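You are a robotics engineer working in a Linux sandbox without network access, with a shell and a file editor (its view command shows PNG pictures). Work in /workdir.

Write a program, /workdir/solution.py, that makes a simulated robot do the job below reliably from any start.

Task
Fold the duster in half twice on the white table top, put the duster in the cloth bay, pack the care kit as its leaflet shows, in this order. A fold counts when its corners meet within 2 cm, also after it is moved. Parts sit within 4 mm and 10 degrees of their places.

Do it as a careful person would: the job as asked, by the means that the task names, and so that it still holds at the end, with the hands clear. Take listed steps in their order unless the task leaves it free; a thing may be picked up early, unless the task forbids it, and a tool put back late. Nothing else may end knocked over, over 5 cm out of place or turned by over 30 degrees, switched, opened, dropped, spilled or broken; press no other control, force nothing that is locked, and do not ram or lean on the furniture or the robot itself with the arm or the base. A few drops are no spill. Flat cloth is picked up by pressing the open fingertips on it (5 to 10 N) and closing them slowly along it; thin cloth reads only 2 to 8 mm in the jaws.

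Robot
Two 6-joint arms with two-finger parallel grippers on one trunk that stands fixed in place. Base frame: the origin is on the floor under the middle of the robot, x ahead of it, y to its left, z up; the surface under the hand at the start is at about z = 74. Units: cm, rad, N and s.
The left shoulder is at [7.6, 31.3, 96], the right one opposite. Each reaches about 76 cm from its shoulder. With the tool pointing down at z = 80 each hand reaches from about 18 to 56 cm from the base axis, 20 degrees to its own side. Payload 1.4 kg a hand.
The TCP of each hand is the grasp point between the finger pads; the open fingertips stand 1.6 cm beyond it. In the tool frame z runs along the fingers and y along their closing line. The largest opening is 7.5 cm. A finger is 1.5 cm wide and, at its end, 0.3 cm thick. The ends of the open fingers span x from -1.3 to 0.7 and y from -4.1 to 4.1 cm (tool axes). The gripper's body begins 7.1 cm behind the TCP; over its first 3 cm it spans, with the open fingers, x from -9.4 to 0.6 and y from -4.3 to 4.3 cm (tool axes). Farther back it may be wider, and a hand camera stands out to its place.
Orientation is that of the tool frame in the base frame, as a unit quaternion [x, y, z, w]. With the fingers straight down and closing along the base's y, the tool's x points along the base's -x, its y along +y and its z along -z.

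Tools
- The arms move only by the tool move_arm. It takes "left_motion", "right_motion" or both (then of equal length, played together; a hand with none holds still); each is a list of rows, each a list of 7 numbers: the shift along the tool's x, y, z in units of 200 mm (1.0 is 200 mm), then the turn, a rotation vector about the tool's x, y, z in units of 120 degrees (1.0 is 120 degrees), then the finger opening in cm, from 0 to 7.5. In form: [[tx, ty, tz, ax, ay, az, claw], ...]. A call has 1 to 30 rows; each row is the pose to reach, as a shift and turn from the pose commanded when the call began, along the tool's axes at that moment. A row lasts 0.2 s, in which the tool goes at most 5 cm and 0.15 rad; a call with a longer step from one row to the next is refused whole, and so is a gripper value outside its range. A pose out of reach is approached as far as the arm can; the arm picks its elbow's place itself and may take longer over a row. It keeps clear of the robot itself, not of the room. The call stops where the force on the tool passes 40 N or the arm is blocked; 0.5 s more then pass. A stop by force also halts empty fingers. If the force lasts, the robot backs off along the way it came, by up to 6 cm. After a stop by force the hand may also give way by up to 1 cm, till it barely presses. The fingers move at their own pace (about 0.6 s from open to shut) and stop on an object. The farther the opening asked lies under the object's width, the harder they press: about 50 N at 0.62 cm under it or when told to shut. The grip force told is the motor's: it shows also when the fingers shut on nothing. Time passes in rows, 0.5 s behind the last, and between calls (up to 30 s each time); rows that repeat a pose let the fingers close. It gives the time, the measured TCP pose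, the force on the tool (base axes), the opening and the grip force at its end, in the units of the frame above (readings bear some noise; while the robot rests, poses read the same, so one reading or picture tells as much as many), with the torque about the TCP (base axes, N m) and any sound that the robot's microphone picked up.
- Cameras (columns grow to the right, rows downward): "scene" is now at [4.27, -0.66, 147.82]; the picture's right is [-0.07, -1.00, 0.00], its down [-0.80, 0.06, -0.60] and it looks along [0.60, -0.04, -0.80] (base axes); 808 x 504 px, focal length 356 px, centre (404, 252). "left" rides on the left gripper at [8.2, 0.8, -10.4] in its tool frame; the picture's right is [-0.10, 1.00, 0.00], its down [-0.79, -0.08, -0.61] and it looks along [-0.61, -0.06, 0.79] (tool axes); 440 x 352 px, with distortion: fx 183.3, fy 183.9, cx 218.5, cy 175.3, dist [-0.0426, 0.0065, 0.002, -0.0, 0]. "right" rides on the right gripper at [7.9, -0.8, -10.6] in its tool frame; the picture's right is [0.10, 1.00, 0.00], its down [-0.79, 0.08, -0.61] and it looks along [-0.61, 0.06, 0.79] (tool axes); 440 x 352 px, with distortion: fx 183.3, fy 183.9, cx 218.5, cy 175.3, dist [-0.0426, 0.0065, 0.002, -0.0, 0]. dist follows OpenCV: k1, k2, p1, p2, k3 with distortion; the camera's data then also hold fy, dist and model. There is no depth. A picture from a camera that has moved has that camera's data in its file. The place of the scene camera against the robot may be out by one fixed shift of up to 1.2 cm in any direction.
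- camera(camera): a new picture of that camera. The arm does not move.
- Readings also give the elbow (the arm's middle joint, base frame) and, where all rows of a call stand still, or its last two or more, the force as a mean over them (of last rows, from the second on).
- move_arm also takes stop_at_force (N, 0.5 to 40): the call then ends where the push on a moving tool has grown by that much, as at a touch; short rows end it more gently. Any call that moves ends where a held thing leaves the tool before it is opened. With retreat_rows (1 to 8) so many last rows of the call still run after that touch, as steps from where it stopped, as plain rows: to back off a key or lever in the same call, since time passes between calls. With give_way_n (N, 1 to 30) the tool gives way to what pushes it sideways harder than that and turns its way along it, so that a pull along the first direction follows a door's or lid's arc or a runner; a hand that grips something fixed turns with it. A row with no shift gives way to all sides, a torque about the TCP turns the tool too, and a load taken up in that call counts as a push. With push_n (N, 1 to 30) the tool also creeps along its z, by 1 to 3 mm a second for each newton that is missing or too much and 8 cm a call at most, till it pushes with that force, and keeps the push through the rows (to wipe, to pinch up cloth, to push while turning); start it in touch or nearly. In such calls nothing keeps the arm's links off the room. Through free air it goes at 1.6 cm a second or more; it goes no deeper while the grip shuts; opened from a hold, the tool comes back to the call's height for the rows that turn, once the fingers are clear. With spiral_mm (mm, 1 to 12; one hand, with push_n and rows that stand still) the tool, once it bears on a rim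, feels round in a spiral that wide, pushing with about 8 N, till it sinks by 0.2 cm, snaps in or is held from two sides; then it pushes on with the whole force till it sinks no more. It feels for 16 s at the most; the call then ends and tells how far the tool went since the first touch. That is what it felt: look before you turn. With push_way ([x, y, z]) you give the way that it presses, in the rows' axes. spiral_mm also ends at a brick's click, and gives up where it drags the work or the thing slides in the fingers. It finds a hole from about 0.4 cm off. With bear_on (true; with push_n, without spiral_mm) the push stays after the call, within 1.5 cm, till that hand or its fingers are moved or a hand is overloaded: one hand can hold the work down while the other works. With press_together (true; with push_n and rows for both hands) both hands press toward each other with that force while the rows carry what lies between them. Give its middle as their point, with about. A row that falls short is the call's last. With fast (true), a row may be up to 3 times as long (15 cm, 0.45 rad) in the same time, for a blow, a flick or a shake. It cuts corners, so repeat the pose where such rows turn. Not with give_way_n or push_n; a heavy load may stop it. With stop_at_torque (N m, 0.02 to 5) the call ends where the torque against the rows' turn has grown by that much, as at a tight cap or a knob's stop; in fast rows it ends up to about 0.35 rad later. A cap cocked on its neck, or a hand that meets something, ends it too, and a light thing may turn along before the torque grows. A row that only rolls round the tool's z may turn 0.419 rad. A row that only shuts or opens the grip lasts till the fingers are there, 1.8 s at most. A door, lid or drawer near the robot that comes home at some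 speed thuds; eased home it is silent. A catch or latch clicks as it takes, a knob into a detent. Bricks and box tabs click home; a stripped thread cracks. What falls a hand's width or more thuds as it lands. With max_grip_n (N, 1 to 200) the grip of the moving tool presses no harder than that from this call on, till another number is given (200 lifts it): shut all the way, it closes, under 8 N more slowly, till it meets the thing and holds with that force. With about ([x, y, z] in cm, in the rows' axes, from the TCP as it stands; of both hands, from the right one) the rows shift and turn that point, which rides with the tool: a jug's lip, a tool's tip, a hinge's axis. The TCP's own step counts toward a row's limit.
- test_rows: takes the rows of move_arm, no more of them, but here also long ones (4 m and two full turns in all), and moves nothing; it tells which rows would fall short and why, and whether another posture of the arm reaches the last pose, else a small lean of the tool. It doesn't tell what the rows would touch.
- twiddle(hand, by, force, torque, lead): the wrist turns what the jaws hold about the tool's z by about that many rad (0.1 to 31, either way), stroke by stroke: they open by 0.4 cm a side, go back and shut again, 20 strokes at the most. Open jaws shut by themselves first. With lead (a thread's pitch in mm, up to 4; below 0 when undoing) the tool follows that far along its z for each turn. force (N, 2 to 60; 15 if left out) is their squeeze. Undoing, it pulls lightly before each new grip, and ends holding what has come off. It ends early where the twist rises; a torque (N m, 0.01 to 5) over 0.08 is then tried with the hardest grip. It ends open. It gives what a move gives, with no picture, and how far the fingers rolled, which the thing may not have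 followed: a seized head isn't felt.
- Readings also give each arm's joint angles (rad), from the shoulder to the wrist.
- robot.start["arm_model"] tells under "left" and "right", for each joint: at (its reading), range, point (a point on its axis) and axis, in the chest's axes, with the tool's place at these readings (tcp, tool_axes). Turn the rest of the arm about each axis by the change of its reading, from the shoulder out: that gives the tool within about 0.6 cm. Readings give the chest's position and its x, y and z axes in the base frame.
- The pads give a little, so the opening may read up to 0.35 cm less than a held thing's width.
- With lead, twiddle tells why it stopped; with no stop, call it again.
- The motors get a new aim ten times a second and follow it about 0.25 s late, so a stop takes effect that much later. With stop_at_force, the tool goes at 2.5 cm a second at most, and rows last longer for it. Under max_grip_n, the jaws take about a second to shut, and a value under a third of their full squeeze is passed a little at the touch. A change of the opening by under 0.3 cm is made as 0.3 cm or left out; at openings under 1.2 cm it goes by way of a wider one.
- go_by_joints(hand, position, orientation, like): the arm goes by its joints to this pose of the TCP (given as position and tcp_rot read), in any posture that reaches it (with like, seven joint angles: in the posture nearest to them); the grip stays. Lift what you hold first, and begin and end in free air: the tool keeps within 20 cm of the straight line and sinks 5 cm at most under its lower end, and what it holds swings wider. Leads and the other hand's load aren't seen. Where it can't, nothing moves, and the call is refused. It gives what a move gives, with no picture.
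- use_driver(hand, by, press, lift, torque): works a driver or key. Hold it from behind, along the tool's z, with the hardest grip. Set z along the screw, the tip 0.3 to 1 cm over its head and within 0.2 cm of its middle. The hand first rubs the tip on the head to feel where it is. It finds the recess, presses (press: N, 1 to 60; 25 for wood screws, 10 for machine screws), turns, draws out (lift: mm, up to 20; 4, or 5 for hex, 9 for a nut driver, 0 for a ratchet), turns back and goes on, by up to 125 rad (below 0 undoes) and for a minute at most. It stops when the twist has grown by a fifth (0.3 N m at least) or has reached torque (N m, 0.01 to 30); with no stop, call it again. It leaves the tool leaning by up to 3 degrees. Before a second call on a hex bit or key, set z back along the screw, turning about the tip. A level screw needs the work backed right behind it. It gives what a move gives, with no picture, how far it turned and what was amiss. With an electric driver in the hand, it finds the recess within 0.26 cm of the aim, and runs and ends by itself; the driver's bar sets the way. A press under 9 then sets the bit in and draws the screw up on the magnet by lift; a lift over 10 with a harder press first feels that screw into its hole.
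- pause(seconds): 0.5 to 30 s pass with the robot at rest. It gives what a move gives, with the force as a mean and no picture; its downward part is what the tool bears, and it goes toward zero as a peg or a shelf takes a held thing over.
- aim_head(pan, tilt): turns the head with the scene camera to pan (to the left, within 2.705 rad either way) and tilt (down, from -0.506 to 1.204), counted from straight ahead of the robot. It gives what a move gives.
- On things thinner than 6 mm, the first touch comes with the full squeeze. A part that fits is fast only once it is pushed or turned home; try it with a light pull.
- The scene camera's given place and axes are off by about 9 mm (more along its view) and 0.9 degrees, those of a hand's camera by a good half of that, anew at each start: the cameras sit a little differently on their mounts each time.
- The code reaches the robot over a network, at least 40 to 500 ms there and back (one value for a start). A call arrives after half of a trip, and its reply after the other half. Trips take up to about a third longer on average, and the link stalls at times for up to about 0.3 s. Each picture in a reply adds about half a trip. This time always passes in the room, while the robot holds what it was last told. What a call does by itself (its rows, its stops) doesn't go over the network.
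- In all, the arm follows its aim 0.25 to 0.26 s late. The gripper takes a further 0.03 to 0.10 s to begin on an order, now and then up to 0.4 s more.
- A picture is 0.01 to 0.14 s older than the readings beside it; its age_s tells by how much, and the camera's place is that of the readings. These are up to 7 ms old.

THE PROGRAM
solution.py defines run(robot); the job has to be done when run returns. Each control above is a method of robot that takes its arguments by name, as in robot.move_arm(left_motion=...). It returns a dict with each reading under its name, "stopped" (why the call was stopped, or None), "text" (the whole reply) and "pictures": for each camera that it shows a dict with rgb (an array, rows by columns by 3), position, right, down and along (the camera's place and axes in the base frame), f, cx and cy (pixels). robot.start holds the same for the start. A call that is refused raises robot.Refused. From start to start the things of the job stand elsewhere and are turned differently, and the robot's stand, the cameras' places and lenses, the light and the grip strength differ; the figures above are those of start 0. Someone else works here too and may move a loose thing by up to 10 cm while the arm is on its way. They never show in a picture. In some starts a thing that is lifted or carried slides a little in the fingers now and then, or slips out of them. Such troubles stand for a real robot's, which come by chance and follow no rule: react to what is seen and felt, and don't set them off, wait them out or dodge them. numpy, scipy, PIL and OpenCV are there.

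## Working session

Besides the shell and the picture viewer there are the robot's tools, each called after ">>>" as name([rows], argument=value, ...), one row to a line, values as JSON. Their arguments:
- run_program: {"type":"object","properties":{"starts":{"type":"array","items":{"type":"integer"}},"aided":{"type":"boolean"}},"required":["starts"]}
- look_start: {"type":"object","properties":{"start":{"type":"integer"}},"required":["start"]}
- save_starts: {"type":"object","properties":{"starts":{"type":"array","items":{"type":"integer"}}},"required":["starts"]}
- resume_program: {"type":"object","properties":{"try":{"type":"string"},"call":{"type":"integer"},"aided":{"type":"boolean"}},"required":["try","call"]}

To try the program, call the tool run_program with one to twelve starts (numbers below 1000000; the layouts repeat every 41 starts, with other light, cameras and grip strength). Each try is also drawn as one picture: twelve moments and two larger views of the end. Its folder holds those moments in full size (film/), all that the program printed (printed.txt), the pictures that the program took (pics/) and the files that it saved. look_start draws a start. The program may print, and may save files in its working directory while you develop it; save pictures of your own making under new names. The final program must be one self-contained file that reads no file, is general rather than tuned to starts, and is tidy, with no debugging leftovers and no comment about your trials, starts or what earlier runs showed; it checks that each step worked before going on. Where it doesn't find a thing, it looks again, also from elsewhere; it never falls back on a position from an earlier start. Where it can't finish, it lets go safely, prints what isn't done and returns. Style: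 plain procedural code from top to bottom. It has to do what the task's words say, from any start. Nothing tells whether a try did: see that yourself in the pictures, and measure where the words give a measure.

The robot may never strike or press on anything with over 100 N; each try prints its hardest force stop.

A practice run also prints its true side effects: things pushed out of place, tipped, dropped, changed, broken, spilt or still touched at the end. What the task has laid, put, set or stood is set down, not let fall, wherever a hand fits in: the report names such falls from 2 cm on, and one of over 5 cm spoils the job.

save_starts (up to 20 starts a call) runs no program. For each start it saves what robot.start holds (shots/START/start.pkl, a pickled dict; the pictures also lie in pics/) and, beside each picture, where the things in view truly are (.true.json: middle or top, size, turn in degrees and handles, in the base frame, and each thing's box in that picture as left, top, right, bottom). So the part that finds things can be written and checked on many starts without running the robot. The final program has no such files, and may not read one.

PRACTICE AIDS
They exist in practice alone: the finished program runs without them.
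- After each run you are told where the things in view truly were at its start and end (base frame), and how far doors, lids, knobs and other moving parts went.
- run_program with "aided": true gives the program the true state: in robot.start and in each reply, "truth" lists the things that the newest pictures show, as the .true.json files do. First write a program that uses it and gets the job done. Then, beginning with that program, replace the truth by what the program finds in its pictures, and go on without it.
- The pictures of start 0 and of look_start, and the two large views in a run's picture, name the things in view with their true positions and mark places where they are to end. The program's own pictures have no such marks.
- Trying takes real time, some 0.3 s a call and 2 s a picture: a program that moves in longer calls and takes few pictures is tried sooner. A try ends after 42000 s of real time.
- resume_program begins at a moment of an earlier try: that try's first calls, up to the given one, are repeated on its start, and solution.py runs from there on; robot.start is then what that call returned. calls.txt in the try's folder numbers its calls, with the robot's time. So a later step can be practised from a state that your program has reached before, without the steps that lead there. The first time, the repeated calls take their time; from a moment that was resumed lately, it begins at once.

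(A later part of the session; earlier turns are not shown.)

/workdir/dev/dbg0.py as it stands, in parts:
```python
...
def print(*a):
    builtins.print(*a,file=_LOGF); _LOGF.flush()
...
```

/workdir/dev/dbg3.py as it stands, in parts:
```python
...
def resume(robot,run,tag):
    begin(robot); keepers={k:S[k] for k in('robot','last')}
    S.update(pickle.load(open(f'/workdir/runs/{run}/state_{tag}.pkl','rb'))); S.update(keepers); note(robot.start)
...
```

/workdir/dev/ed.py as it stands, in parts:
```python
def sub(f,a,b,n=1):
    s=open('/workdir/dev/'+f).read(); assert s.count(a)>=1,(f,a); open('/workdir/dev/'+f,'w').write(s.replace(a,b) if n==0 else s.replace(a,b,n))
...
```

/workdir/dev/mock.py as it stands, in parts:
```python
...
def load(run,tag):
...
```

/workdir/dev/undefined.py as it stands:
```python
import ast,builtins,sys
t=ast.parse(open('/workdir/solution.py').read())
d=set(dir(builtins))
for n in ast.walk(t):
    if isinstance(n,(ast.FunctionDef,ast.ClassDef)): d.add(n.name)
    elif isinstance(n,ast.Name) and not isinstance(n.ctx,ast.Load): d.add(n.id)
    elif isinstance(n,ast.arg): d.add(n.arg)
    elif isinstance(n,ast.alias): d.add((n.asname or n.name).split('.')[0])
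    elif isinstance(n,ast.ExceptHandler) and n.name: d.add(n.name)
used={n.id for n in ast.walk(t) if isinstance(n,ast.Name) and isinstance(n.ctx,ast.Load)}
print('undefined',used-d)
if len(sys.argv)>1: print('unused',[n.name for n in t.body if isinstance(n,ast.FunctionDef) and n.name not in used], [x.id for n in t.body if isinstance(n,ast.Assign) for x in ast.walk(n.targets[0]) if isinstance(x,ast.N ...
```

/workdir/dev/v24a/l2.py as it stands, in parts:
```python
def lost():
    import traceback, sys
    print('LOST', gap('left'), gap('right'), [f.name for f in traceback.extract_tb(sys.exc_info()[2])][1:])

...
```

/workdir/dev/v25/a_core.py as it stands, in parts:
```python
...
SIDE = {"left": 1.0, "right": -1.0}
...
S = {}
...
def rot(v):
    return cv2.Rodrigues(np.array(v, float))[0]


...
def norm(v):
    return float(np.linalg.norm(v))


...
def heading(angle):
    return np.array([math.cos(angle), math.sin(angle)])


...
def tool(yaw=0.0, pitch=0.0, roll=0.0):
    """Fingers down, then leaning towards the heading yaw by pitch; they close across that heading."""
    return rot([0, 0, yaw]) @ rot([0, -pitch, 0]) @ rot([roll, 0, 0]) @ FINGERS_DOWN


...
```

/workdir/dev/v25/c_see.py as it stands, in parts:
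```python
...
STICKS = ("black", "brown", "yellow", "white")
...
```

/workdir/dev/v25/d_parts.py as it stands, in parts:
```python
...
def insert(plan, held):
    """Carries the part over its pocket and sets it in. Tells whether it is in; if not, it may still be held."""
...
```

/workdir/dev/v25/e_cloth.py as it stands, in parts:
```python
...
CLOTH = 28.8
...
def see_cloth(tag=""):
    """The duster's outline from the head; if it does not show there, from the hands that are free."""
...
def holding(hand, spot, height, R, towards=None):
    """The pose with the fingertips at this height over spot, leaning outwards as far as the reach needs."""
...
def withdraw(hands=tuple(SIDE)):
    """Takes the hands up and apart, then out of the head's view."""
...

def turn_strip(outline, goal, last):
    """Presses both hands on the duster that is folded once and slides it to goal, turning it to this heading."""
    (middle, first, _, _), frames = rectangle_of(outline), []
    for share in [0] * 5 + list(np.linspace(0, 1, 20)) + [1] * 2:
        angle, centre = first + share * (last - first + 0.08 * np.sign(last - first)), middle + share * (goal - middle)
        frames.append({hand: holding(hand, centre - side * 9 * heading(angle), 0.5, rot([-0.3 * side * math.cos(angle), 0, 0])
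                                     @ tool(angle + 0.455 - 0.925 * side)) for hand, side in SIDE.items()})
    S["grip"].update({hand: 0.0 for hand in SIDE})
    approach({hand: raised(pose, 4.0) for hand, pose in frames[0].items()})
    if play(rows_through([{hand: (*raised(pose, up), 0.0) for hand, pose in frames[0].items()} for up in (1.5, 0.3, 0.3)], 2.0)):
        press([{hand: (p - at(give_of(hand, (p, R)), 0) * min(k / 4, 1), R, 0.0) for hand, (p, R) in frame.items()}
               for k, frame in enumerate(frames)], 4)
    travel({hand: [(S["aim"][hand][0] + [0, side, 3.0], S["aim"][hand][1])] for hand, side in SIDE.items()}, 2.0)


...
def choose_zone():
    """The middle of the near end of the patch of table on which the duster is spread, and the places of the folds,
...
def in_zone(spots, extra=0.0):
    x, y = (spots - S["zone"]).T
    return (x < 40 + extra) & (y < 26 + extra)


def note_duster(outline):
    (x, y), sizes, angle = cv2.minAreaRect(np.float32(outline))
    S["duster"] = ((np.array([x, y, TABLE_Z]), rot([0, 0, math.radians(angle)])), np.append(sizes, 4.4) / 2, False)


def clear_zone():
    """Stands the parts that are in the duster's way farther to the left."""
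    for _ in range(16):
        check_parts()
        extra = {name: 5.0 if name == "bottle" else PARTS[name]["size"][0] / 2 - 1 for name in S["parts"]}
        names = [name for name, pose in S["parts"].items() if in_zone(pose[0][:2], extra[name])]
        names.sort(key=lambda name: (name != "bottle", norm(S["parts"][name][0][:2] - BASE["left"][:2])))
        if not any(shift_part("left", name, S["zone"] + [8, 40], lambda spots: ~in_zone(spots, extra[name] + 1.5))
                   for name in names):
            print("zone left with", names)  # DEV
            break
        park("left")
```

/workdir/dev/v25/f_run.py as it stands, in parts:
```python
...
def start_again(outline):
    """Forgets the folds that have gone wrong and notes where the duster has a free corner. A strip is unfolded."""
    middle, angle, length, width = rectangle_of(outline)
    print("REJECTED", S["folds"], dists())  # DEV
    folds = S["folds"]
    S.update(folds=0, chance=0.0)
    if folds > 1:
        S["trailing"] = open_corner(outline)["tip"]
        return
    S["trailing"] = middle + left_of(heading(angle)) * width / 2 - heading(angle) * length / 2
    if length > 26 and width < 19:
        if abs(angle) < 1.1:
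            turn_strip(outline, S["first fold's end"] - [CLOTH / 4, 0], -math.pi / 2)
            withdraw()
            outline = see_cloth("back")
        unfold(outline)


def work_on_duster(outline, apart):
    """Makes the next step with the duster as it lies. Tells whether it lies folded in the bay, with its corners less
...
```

```bash
cd /workdir; grep -E "shift |zone left" runs/213_start86/log.txt | head -14; grep -n "MARK\|mark" runs/214_start105/log.txt runs/214_start109/log.txt runs/214_start89/log.txt | head; cat dev/mk.sh; sed -n '/^def mark/,/^def /p' dev/*.py | head -40; ls runs/213_start109 | head -40; cat dev/l3.py
```

```text
  40.6 shift caddy 0 0
  58.1 shift left bottle pitch 0 cost 0.38 [32.88 -2.81 79.6 ] [36.84 35.94 79.6 ]
  82.3 shift left white pitch -15 cost 1.31 [22.75  9.85 77.  ] [41.34 28.44 77.  ]
 108.0 shift left yellow pitch 0 cost 1.01 [38.91 20.42 77.  ] [45.84 35.94 77.  ]
 136.9 shift left tin pitch 0 cost 1.71 [23.05 -3.34 76.3 ] [51.84 28.44 76.3 ]
 166.8 shift left black pitch 10 cost 1.41 [50.69 10.09 77.  ] [35.34 28.44 77.  ]
 187.0 shift left cork pitch 20 cost 2.45 [48.31  2.99 77.75] [59.34 35.94 77.75]
 209.6 shift left brown pitch 30 cost 2.17 [61.93 21.93 77.  ] [29.34 35.94 77.  ]
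 235.3 zone left with []
#!/bin/bash
cd /workdir/dev; cat a_core.py b_cal.py c_see.py d_parts.py e_cloth.py f_run.py dbg2.py dbg3.py dbg4.py "$@" > ../solution.py; python3 -m pyflakes ../solution.py 2>/dev/null | grep -v redefinition | head; python3 -c "import ast;ast.parse(open('../solution.py').read())"
def mark(tag):
    note(S['robot'].pause(seconds=0.5)); dump(tag); print('MARK',tag)
def watch(hand, tag):
def mark(tag): pass

def cycles(limit, most=9, upto=3):
calls.txt
film
film.png
log.txt
o010.pkl
o013.pkl
o016.pkl
o024.pkl
o025.pkl
o033.pkl
o057.pkl
o064.pkl
o088.pkl
o089.pkl
o109.pkl
o110.pkl
o114.pkl
o118.pkl
o121.pkl
o126.pkl
o134.pkl
o135.pkl
o153.pkl
o154.pkl
o174.pkl
o175.pkl
o179.pkl
o183.pkl
o186.pkl
o189.pkl
o193.pkl
o195.pkl
o198.pkl
o200.pkl
o203.pkl
o208.pkl
o210.pkl
o213.pkl
o215.pkl
o223.pkl

_la, _cz, _er = layers_meet, clear_zone, each_round
def layers_meet(c, limit):
    r = _la(c, limit)
    if S['folds'] == 3 and S['last']['time'] < 1700: print('AGAIN', r); return False
    return r

def clear_zone():
    _cz()
    for name, (p, R) in list(S['parts'].items()):
        if norm(p[:2] - BASE['left'][:2]) > 66:
            print('FARPART', name, shift_part("left", name, S["zone"] + [8, 40], lambda spots: ~in_zone(spots, 4.5))); park('left')

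def each_round(outline):
    try: _er(outline)
    except Failed:
        S['packed'] = list(PARTS); raise
```

```bash
cd /workdir; grep -H -m1 "MARK turned" runs/21[23]*/log.txt; cd dev; ls -t *.py | head -30 | tr '\n' ' '; grep -l "state_" *.py | tr '\n' ' '; grep -n -A14 "^def restore\|^def resume\|^def dump" dbg*.py | head -60; ls ../shots | tr '\n' ' '; ls ../shots/4 ../shots/4/pics
```

```text
runs/213_start101/log.txt: 515.0 MARK turned46
runs/213_start104/log.txt:1175.5 MARK turned106
runs/213_start105/log.txt: 558.0 MARK turned54
runs/213_start109/log.txt: 701.1 MARK turned89
runs/213_start112/log.txt:1370.2 MARK turned124
runs/213_start82/log.txt:1324.0 MARK turned108
runs/213_start86/log.txt:1771.2 MARK turned182
runs/213_start91/log.txt: 812.3 MARK turned65
runs/213_start92/log.txt:2062.6 MARK turned154
runs/213_start95/log.txt: 625.7 MARK turned50
runs/213_start99/log.txt: 698.8 MARK turned52
t14.py l4.py f_run.py e_cloth.py t46.py t45.py t44.py t41.py s2.py t43.py t42.py l3.py x8.py a_core.py undefined.py dbg4.py x7.py l2.py x6.py t40.py t39.py t38.py t37.py t36.py t35.py t34.py x5.py t33.py d_parts.py t20.py dbg2.py dbg3.py mock.py p7.py p8.py t20.py t22.py t23.py t25.py t28.py t32.py x5.py dbg0.py:28:def resume(robot):
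dbg0.py-29-    S.update(robot=robot, pose={})
dbg0.py-30-    r=robot.pause(seconds=0.5); note(r); S['cmd']=dict(S['pose'])
dbg0.py-31-    S['grip']={h:(0 if r[h+'_gripper_force']>5 else round(r[h+'_finger_gap'],1)) for h in SIDE}
dbg0.py-32-    shot('scene')
--
dbg2.py:43:def dump(tag):
dbg2.py-44-    pickle.dump({k:v for k,v in S.items() if k not in('robot','last')},open(f'state_{tag}.pkl','wb'))
--
dbg3.py:30:def resume(robot,run,tag):
dbg3.py-31-    begin(robot); keepers={k:S[k] for k in('robot','last')}
dbg3.py-32-    S.update(pickle.load(open(f'/workdir/runs/{run}/state_{tag}.pkl','rb'))); S.update(keepers); note(robot.start)
dbg3.py-33-def mark(tag):
dbg3.py-34-    note(S['robot'].pause(seconds=0.5)); dump(tag); print('MARK',tag)
dbg3.py-35-def watch(hand, tag):
dbg3.py-36-    keep(look(hand), hand + '_' + tag.replace(' ', '')); print(tag, tr(), dists(), gap(hand), 'tip', tip_of(hand))
dbg3.py-37-def pairs(ahead):
dbg3.py-38-    if not tr(): return
dbg3.py-39-    C=np.array(tr()[0]); A=np.array([[*ahead,0],[*left_of(ahead),0],[0,0,1]]); m=C.mean(0); m[2]=74
dbg3.py-40-    return 'in frame', ((C-m)@A.T).round(1).tolist()
dbg3.py-41-def variant():
dbg3.py-42-    import os
dbg3.py-43-    for k in range(1000):
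dbg3.py-44-        try: os.mkdir(f'/tmp/variant/{k}'); return k
0 1 10 11 12 13 14 15 16 17 18 19 2 20 21 22 23 24 25 26 27 28 29 3 30 4 5 6 7 8 9 ../shots/4:
pics
start.pkl

../shots/4/pics:
000_left.json
000_left.png
000_left.true.json
000_right.json
000_right.png
000_right.true.json
000_scene.json
000_scene.png
000_scene.true.json
```

```bash
cd /workdir/dev; cat > /tmp/e.py <<'E'
import sys; sys.path.insert(0,'/workdir/dev')
from ed import *
sub('e_cloth.py','''def turn_strip(outline, goal, last):
    """Presses both hands on the duster that is folded once and slides it to goal, turning it to this heading."""''','''def turn_strip(outline, goal, last, skew=0.0):
    """Presses both hands on the duster that is folded once and slides it to goal, turning it to this heading.
    Set askew on it, the hands leave each other's arms more room."""''')
sub('e_cloth.py','''        frames.append({hand: holding(hand, centre - side * 9 * heading(angle), 0.5, rot([-0.3 * side * math.cos(angle), 0, 0])
                                     @ tool(angle + 0.455 - 0.925 * side)) for hand, side in SIDE.items()})''','''        frames.append({hand: holding(hand, centre - side * 9 * heading(angle - skew), 0.5,
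                                     rot([-0.3 * side * math.cos(angle), 0, 0]) @ tool(angle + 0.455 - 0.925 * side))
                       for hand, side in SIDE.items()})''')
sub('f_run.py','''[CLOTH / 4, 0], -math.pi / 2)''','''[CLOTH / 4, 0], -math.pi / 2, 0.5)''')
sub('e_cloth.py','''(name != "bottle", norm(''','''(name != "bottle", name in STICKS, norm(''')
E
python3 /tmp/e.py
cat > x9.py <<'E'

def mark(tag): pass
def run(robot):
    resume(robot, '213_start101', 'turned46')
    felt = S['felt table']; choose_zone(); S['felt table'] = felt
    S.update(askew=True, ears={})
    t0 = S['last']['time']
    while S['last']['time'] < t0 + 95:
        try:
            withdraw(); outline = see_cloth('loop'); note_duster(outline)
            work_on_duster(outline, 1.75)
        except LostHold:
            lost(); break
    withdraw(); see_cloth('loop')
E
./mk.sh l2.py x9.py; grep -n pause ../runs/213_start101/calls.txt | head -5
cat > t47.py <<'E'
from mock import *
import json,time
M=load('213_start86','turned182'); S=M.S; M.print=lambda *a:None
NAMES={'worktop oil bottle':'bottle','green beeswax tin':'tin','touch up pot':'pot','cork block':'cork'}; NAMES.update({c+' filler stick':c for c in M.STICKS})
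import re
def layout(k):
    out={}
    for f in glob.glob(f'/workdir/shots/{k}/pics/*.true.json'):
        d=json.load(open(f)); d=d if isinstance(d,list) else d['things']
        for t in d: out[t['name']]=t
    return out
moves=[]
def take(plan): S['parts'][plan['name']]=plan['goal']; moves.append(plan['name']+'%d'%round(math.degrees(plan['pitch']))); return 1
M.take=take; M.stand=lambda *a:True; M.check_parts=M.park=lambda *a:None
for k in map(int,sys.argv[1:]):
    L=layout(k); c=L['care kit caddy']['middle']; S['table']=np.array(c[:2])+[12.9,32.5]
    if S['table'][1]>-11: continue
    S['caddy']=(np.array([c[0],c[1],74.]),np.eye(3)); S['duster']=None; M.choose_zone()
    S['parts']={NAMES[n]:(np.array(t['middle'],float),M.rot([0,0,math.radians(next(v for kk,v in t.items() if 'turn' in kk))])) for n,t in L.items() if n in NAMES}
    moves.clear(); t=time.time(); M.clear_zone()
    print(k,S['table'].round(),len(S['parts']),moves,'LEFT',[n for n,p in S['parts'].items() if M.in_zone(p[0][:2],-0.2)],round(time.time()-t),flush=True)
E
(timeout 170 python3 t47.py $(seq 0 30) > /tmp/t47.out 2>&1 &); sleep 4; cat /tmp/t47.out
```

```text
11:11 9.8 s pause
15:15 14.0 s pause
19:19 18.7 s pause
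23:23 22.3 s pause
27:27 26.2 s pause
Traceback (most recent call last):
  File "/workdir/dev/t47.py", line 16, in <module>
    L=layout(k); c=L['care kit caddy']['middle']; S['table']=np.array(c[:2])+[12.9,32.5]
                   ~~~~~~~~~~~~~~~~~~~^^^^^^^^^^
KeyError: 'middle'
```

```bash
cd /workdir/dev; head -c 500 ../shots/4/pics/000_scene.true.json; echo; grep -E " 51[45]\.[0-9] s" ../runs/213_start101/calls.txt
```

```text
{"time_s": 0.0, "things": [{"name": "duster", "centre": [40.5, -19.1, 76.1], "corners": [[48.4, -21.0, 75.9], [36.6, -6.4, 74.6], [34.8, -7.7, 77.1], [42.4, -28.3, 74.1]], "top_z": 79.7, "own_corners": [[37.0, -22.6, 74.1], [45.7, -28.6, 74.9], [37.5, -24.2, 78.6], [35.1, -7.2, 74.1]], "lies_open": 0.21, "box": [425, 215, 510, 268]}, {"name": "white table top", "top": [51.0, -17.0, 74.0], "size": [118.0, 68.0], "yaw": -90.0}, {"name": "cloth bay", "top": [44.5, -49.5, 74.4], "size": [20.8, 20.8]
359 515.0 s pause
```

```bash
cd /workdir/dev; sed -i "s/\['middle'\]/['centre']/g; s/next(v for kk,v in t.items() if 'turn' in kk)/t['yaw']/" t47.py; (timeout 280 python3 t47.py $(seq 0 30) > /tmp/t47.out 2>&1 &); sleep 4; cat /tmp/t47.out
```

```text
3 [ 51. -12.] 8 ['bottle0', 'cork0', 'tin20', 'yellow0', 'white0'] LEFT [] 1
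4 [ 51. -17.] 8 ['bottle0', 'tin0', 'cork20', 'white-15', 'yellow0', 'black10', 'brown30'] LEFT [] 2
5 [ 56. -12.] 8 ['bottle0', 'pot0', 'white0', 'yellow0', 'black0'] LEFT [] 1
```

>>> resume_program(try="213_start101", call=359, aided=true)

```text
start 101: the program ran to its end; ended at 669 s after 68 calls; force stops 0; side effects: none; picture: runs/215_start101/film.png
truly, at the start (base frame, cm): duster middle [38.8, -13.2, 76.4], its own corners [[33.3, -15.1, 74.1], [42.2, -20.6, 74.1], [32.4, -17.3, 76.2], [33.2, -2.7, 74.1]], 21% lying open; white table top top [51.0, -12.0, 74.0], turned -90.0 degrees; cloth bay top [44.5, -44.5, 74.4], turned -90.0 degrees; worktop oil bottle middle [29.2, 7.9, 79.6], turned 62.0 degrees; green beeswax tin middle [35.1, 36.2, 76.3], turned -107.0 degrees; touch up pot middle [64.1, 17.1, 76.9], turned 35.0 degrees; cork block middle [43.6, 33.5, 77.7], turned 102.0 degrees; brown filler stick middle [60.0, 7.6, 77.0], turned -118.0 degrees; white filler stick middle [46.5, 17.9, 77.0], turned 102.0 degrees; black filler stick middle [39.0, 10.3, 77.0], turned -2.0 degrees; yellow filler stick middle [20.8, 27.5, 77.0], turned -172.0 degrees; care kit caddy middle [38.1, -44.5, 75.7], turned -90.0 degrees; folded shorts middle [36.0, 68.8, 76.4], turned -89.0 degrees; folded shorts middle [35.4, 67.9, 74.8], turned -91.0 degrees
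truly, at the end (base frame, cm): duster middle [42.8, -1.3, 74.2], its own corners [[52.1, -16.2, 74.2], [29.3, -15.3, 74.1], [29.3, 13.8, 74.1], [52.4, 11.6, 75.6]], 86% lying open; white table top top [51.0, -12.0, 74.0], turned -90.0 degrees; cloth bay top [44.5, -44.5, 74.4], turned -90.0 degrees; worktop oil bottle middle [51.4, 40.8, 79.6], turned 121.0 degrees; green beeswax tin middle [35.1, 36.2, 76.3], turned -107.0 degrees; touch up pot middle [28.9, 40.6, 76.9], turned 69.0 degrees; cork block middle [43.6, 33.5, 77.7], turned 102.0 degrees; brown filler stick middle [40.6, 40.4, 77.0], turned -73.0 degrees; white filler stick middle [38.1, 25.5, 77.0], turned 82.0 degrees; black filler stick middle [29.0, 28.6, 77.0], turned -3.0 degrees; yellow filler stick middle [20.8, 27.5, 77.0], turned -172.0 degrees; care kit caddy middle [38.1, -44.5, 75.7], turned -90.0 degrees; folded shorts middle [36.0, 68.8, 76.4], turned -89.0 degrees; folded shorts middle [35.4, 67.9, 74.8], turned -91.0 degrees
```

```bash
cat /tmp/t47.out; cd /workdir; grep -v " bear " runs/215_start101/log.txt | cut -c1-230; ls runs/215_start101 | head -40
```

```text
3 [ 51. -12.] 8 ['bottle0', 'cork0', 'tin20', 'yellow0', 'white0'] LEFT [] 1
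4 [ 51. -17.] 8 ['bottle0', 'tin0', 'cork20', 'white-15', 'yellow0', 'black10', 'brown30'] LEFT [] 2
5 [ 56. -12.] 8 ['bottle0', 'pot0', 'white0', 'yellow0', 'black0'] LEFT [] 1
8 [ 61. -12.] 8 ['bottle0', 'pot0', 'cork0', 'tin20', 'yellow0', 'black10', 'white20'] LEFT [] 1
9 [ 51. -17.] 8 ['bottle30', 'pot0', 'cork0', 'black0', 'brown0', 'yellow0', 'white20'] LEFT [] 1
11 [ 56. -12.] 8 ['bottle0', 'cork0', 'pot0', 'tin20', 'brown0'] LEFT [] 1
12 [ 51. -17.] 8 ['bottle30', 'pot0', 'tin0', 'cork0', 'yellow0', 'white0', 'black10', 'brown30'] LEFT [] 2
19 [ 51. -12.] 8 ['bottle0', 'pot30', 'black0', 'white0', 'brown30'] LEFT [] 1
21 [ 56. -17.] 8 ['pot0', 'tin0', 'cork0', 'white0', 'yellow0', 'black20', 'brown30'] LEFT [] 2
24 [ 51. -12.] 8 ['bottle0', 'cork0', 'tin0', 'white0', 'yellow0'] LEFT [] 1
25 [ 46. -12.] 8 ['bottle10', 'pot10', 'white0', 'yellow0', 'black0', 'brown10'] LEFT [] 2
30 [ 56. -17.] 8 ['bottle0', 'tin0', 'pot0', 'cork10', 'white0', 'yellow0', 'brown30'] LEFT [] 2
 515.0 top 1 loop ([[64.1, 2.7, 74.7], [64.2, 2.6, 75.2], [34.9, 6.4, 75.2], [35.6, 6.1, 74.9]], 0.52, 75.2) area 432 [0.5, 29.5, 0.8, 28.7, 29.4, 28.8]
 515.0 REJECTED 1 [0.5, 29.5, 0.8, 28.7, 29.4, 28.8]
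 538.8 top 2 back ([[46.1, -15.1, 74.8], [46.0, -15.2, 75.2], [42.6, 14.0, 75.2], [42.4, 13.4, 74.9]], 0.5, 75.2) area 422 [0.4, 29.4, 0.7, 28.7, 29.3, 28.8]
 538.8 UNFOLD
 545.6 corner left 0.80 [42.23 14.25] [-0.6 -0.4] 0.00 (2, array([-0.3,  0. ])) 
 545.6 corner right 0.80 [ 45.53 -15.84] [-0.4  0.5] 0.05 (0, array([-0.3,  0.1])) 
 567.4    pinch left [37.63 10.9 ] open 4.6 down [ 0.25 -0.4   0.17] got [-0.09 -0.31  0.21] gap 0.21 (2, [1.6, 2.3, -1.1])
 567.4    pinch right [ 40.48 -13.57] open 4.6 down [-0.29  0.41  0.23] got [0.18 0.22 0.25] gap 0.21 (1, [5.8, 0.2, -2.1])
 570.7 taut at 24.9 0.21 0.21
 586.7 top 5 loop ([[36.1, -16.6, 74.1], [54.0, -13.3, 74.1], [54.6, 13.9, 74.3], [28.8, 10.7, 74.1]], 0.82, 76.4) area 702 [18.2, 27.2, 26.0, 28.3, 35.7, 34.8]
 586.7 BRUSHFAR {'left': np.float64(4.6), 'right': np.float64(7.0)} ([[36.1, -16.6, 74.1], [54.0, -13.3, 74.1], [54.6, 13.9, 74.3], [28.8, 10.7, 74.1]], 0.82, 76.4)
 594.1    pat brush0 left [ 7.54 -4.98  2.26] [-1.7, 0.9, 0.1] False
 594.1    pat brush0 right [9.05 4.36 2.64] [-1.4, 0.0, -0.5] False
 595.9    pat level left [ 7.59 -3.6   0.26] [-1.3, 1.7, 5.5] False
 595.9    pat level right [8.98 3.61 0.32] [-1.5, -0.4, 3.8] False
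 598.4    pat brush1 left [ 7.95 -4.06  0.81] [-3.2, 2.5, -0.1] False
 598.4    pat brush1 right [9.53 3.92 0.89] [-0.3, -0.5, 0.5] False
 601.0    pat brush2 left [4.42 0.2  0.55] [-1.4, 0.5, -0.6] False
 601.0    pat brush2 right [4.48 0.06 0.63] [-1.3, -1.8, 0.3] False
 606.3    pat pressed left [ 0.65 -0.02  0.11] [0.0, -0.1, 3.8] False
 606.3    pat pressed right [ 0.52 -0.04  0.29] [0.5, 0.0, 4.5] False
 608.0    pat free left [ 2.46 -0.15  4.33] [-5.1, 1.3, -0.8] False
 608.0    pat free right [2.3  0.05 4.44] [-3.5, -1.9, -0.2] False
 613.7 top 6 loop ([[37.6, -19.8, 74.1], [58.4, -12.8, 74.1], [56.6, 13.6, 74.1], [31.7, 8.4, 74.1]], 0.85, 76.4) area 740 [21.9, 26.5, 25.4, 28.8, 38.4, 34.1]
 613.7 top 7 edge ([[37.6, -19.8, 74.1], [58.4, -12.8, 74.1], [56.6, 13.6, 74.1], [31.7, 8.4, 74.1]], 0.85, 76.4) area 740 [21.9, 26.5, 25.4, 28.8, 38.4, 34.1]
 613.7 EDGE False
 621.2 corner left 0.81 [30.88  8.47] [-0.3  0. ] 0.00 (3, array([-0.1, -0.2])) 
 621.2 corner right 0.79 [ 36.69 -19.83] [-0.6  0.3] -0.06 (0, array([ 0.3, -0.4])) 
 635.2    pinch left [32.19  7.2 ] open 5.2 down [-0.24  0.38  0.05] got [1.77 0.38 0.11] gap 0.19 (3, [-0.0, -1.0, -0.4])
 635.2    pinch right [ 37.33 -17.89] open 5.2 down [-0.08 -0.17  0.15] got [2.12 0.13 0.18] gap 0.21 (0, [0.1, -1.5, -0.3])
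 635.2    edge 28.54 span 26.49 True 0.19 0.21
 647.8 corner left 0.76 [43.  14.9] [-1.1  0.7] 0.00 (2, array([-0.1, -0.2])) 
 647.8 corner right 0.62 [ 43.  -13.9] [-0.1  0.5] 0.05 (1, array([-1.7,  0.7])) BLUNT
 647.8 FAR [-1. 29.] 29.017236257093817 ([[35.2, -14.2, 80.3], [42.4, -12.6, 75.7], [43.0, 15.5, 75.0], [35.0, 12.9, 80.4]], 0.51, 82.0)
 652.1 taut at 26.6 0.19 0.21
 668.4 top 12 loop ([[52.1, -16.2, 74.2], [29.3, -15.3, 74.1], [29.3, 13.8, 74.1], [52.4, 11.6, 75.6]], 0.86, 76.4) area 751 [22.8, 29.1, 23.3, 27.8, 37.7, 35.5]
calls.txt
film
film.png
log.txt
pics
printed.txt
s001_Tloop.png
s002_Tback.png
s003_left_corner.png
s004_right_corner.png
s005_Tloop.png
s006_Tloop.png
s007_Tedge.png
s008_left_corner.png
s009_right_corner.png
s010_left_corner.png
s011_right_corner.png
s012_Tloop.png
solution.py
```

```bash
cd /workdir/dev; python3 - <<'E'
from PIL import Image
ims=[Image.open(f'/workdir/runs/215_start101/{n}.png').convert('RGB') for n in ('s002_Tback','s005_Tloop','s006_Tloop','s012_Tloop')]
ims=[i.resize((i.width*400//i.height,400)) for i in ims]
W=sum(i.width for i in ims); o=Image.new('RGB',(W,400)); x=0
for i in ims: o.paste(i,(x,0)); x+=i.width
o.save('/tmp/m.png'); print(o.size)
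E
cat build.py; python3 build.py; python3 -m pyflakes ../solution.py; python3 undefined.py 1; wc ../solution.py; awk 'length>130' ../solution.py | wc -l; grep -n "print(\|pickle\|open(\|truth\|DEV" ../solution.py; sed -n 1,150p ../solution.py
```

```text
(1664, 400)
"""builds the final solution.py"""
import re,ast
s=''.join(open('/workdir/dev/%s.py'%f).read() for f in 'a_core b_cal c_see d_parts e_cloth f_run'.split())
s=''.join(l for l in s.splitlines(True) if not l.rstrip().endswith('# DEV'))
s=re.sub(r'see_cloth\((tag=)?"\w*"\)','see_cloth()',s)
tree=ast.parse(s)
for n in tree.body:
    for name in [n.name] if hasattr(n,'name') else [t.id for x in getattr(n,'targets',[]) for t in ast.walk(x) if isinstance(t,ast.Name)]:
        if len(re.findall(r'\b%s\b'%name,s))<2 and name!='run': print('unused',name)
open('/workdir/solution.py','w').write(s); print(len(s.splitlines()),'lines; longest',max(map(len,s.splitlines())))
2755 lines; longest 137
undefined set()
unused ['run'] []
  2755  17971 136871 ../solution.py
6
336:        print("The arm cannot be moved by its joints:", refusal)
2739:        print(f"Not done: {what} ({reason}).")
2755:    print("In the cloth bay:", "the folded duster." if S["duster"] is None else "nothing.", "Packed:", ", ".join(S["packed"]))
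"""Folds the duster twice, puts it in the cloth bay and packs the care kit."""
import math
import re

import cv2
import numpy as np
from scipy.optimize import linear_sum_assignment
from scipy.spatial import cKDTree
from scipy.spatial.transform import Rotation

# Lengths are in cm and angles in rad. Poses are (position, axes) in the base frame, corrected by the calibration.
TABLE_Z = 74.0
OPEN = 7.5
UP = np.array([0.0, 0.0, 1.0])
SIDE = {"left": 1.0, "right": -1.0}
TIP = np.array([0.0, 0.0, 1.6])
FINGERS_DOWN = np.diag([-1.0, 1.0, -1.0])
HEAD = np.array([4.0, 0.0, 148.0])

# The arms' build: a yaw joint on a column, three pitch joints, a side joint and a roll joint.
# The columns stand on a plate, given by its front left top corner.
BASE = {"left": np.array([6.0, 30.0, 96.0]), "right": np.array([6.0, -30.0, 96.0])}
PLATE = np.array([16.3, 46.0, 86.0])
WRIST_IN_TOOL = np.array([-4.4, 0.0, -16.64])
UPPER, FORE, WRIST_LINK, SHOULDER_OUT, FORE_BEND = 26.4, 25.22, 7.39, 2.0, 0.2404
LOW = np.array([-2.58, -1.53, 0.55, -1.535, -1.535, -2.059])
HIGH = np.array([2.58, 2.05, 3.054, 1.535, 1.535, 2.059])

S = {}


class Failed(Exception):
    """A step could not be done."""


# ---------------------------------------------------------------- geometry

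def rot(v):
    return cv2.Rodrigues(np.array(v, float))[0]


def rotvec(m):
    return Rotation.from_matrix(m).as_rotvec()


def norm(v):
    return float(np.linalg.norm(v))


def unit(v):
    v = np.asarray(v, float)
    return v / (np.linalg.norm(v, axis=-1, keepdims=True) + 1e-12)


def wrap(angle, period=2 * math.pi):
    return (angle + period / 2) % period - period / 2


def at(xy, z):
    return np.array([xy[0], xy[1], z], float)


def heading(angle):
    return np.array([math.cos(angle), math.sin(angle)])


def angle_of(v):
    return math.atan2(v[1], v[0])


def left_of(v):
    return np.array([-v[1], v[0]])


def chain(a, b):
    return a[0] + a[1] @ b[0], a[1] @ b[1]


def inverse(a):
    return -a[1].T @ a[0], a[1].T


def raised(pose, height):
    return pose[0] + UP * height, pose[1]


def turned(pose, angle):
    return pose[0], pose[1] @ rot([0, 0, angle])


def nudged(pose, change):
    return pose[0] + change[:3], rot(change[3:6]) @ pose[1]


def robust_fit(errors, x, spread, scales):
    """Finds the x near zero (within about spread) that makes most of the errors small; scales narrow down."""
    x, spread = np.array(x, float), np.asarray(spread, float)
    for scale in scales:
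        error = errors(x)
        slope = np.stack([(errors(x + 1e-5 * step) - error) / 1e-5 for step in np.eye(len(x))], 1)
        change = np.zeros(len(x))
        for _ in range(6):
            weighted = slope.T / (scale ** 2 + (error + slope @ change) ** 2)
            change = -np.linalg.solve(weighted @ slope + np.diag(spread ** -2), weighted @ error + x / spread ** 2)
        x += change
    return x


# ---------------------------------------------------------------- the arms' kinematics

def tool(yaw=0.0, pitch=0.0, roll=0.0):
    """Fingers down, then leaning towards the heading yaw by pitch; they close across that heading."""
    return rot([0, 0, yaw]) @ rot([0, -pitch, 0]) @ rot([roll, 0, 0]) @ FINGERS_DOWN


def bearing(hand, p):
    return angle_of(np.asarray(p, float)[:2] - BASE[hand][:2])


def wrist_axes(angles):
    return rot([0, angles[0] - math.pi, 0]) @ rot([angles[1], 0, 0]) @ FINGERS_DOWN @ rot([0, 0, angles[2]])


def wrist_angles(hand, p, R):
    local = rot([0, 0, -bearing(hand, p + R @ WRIST_IN_TOOL)]) @ R
    z = local[:, 2]
    link = unit([z[0], 0, z[2]])
    x = np.array([link[2], 0, -link[0]])
    return np.array([math.atan2(link[0], link[2]) % (2 * math.pi), math.asin(np.clip(z[1], -1, 1)),
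                     math.atan2(np.cross(x, local[:, 0]) @ z, x @ local[:, 0])])


def wrist_pose(hand, p, angles):
    local = wrist_axes(angles)
    across = -(local @ WRIST_IN_TOOL)[1] / max(norm((p - BASE[hand])[:2]), 1e-6)
    return rot([0, 0, bearing(hand, p) - math.asin(np.clip(across, -1, 1))]) @ local


def joints_for(hand, p, R):
    w = p + R @ WRIST_IN_TOOL - BASE[hand]
    aim, side, roll = wrist_angles(hand, p, R)
    out = norm(w[:2]) - WRIST_LINK * math.sin(aim) - SHOULDER_OUT
    high = w[2] - WRIST_LINK * math.cos(aim)
    bend = math.acos(np.clip((out ** 2 + high ** 2 - UPPER ** 2 - FORE ** 2) / (2 * UPPER * FORE), -1, 1))
    shoulder = math.atan2(out, high) - math.atan2(FORE * math.sin(bend), UPPER + FORE * math.cos(bend))
    elbow = bend + FORE_BEND
    return np.array([angle_of(w), shoulder, elbow, wrap(aim - shoulder - elbow), side, roll])
def pose_for(hand, q):
python3.13: No module named pyflakes
```

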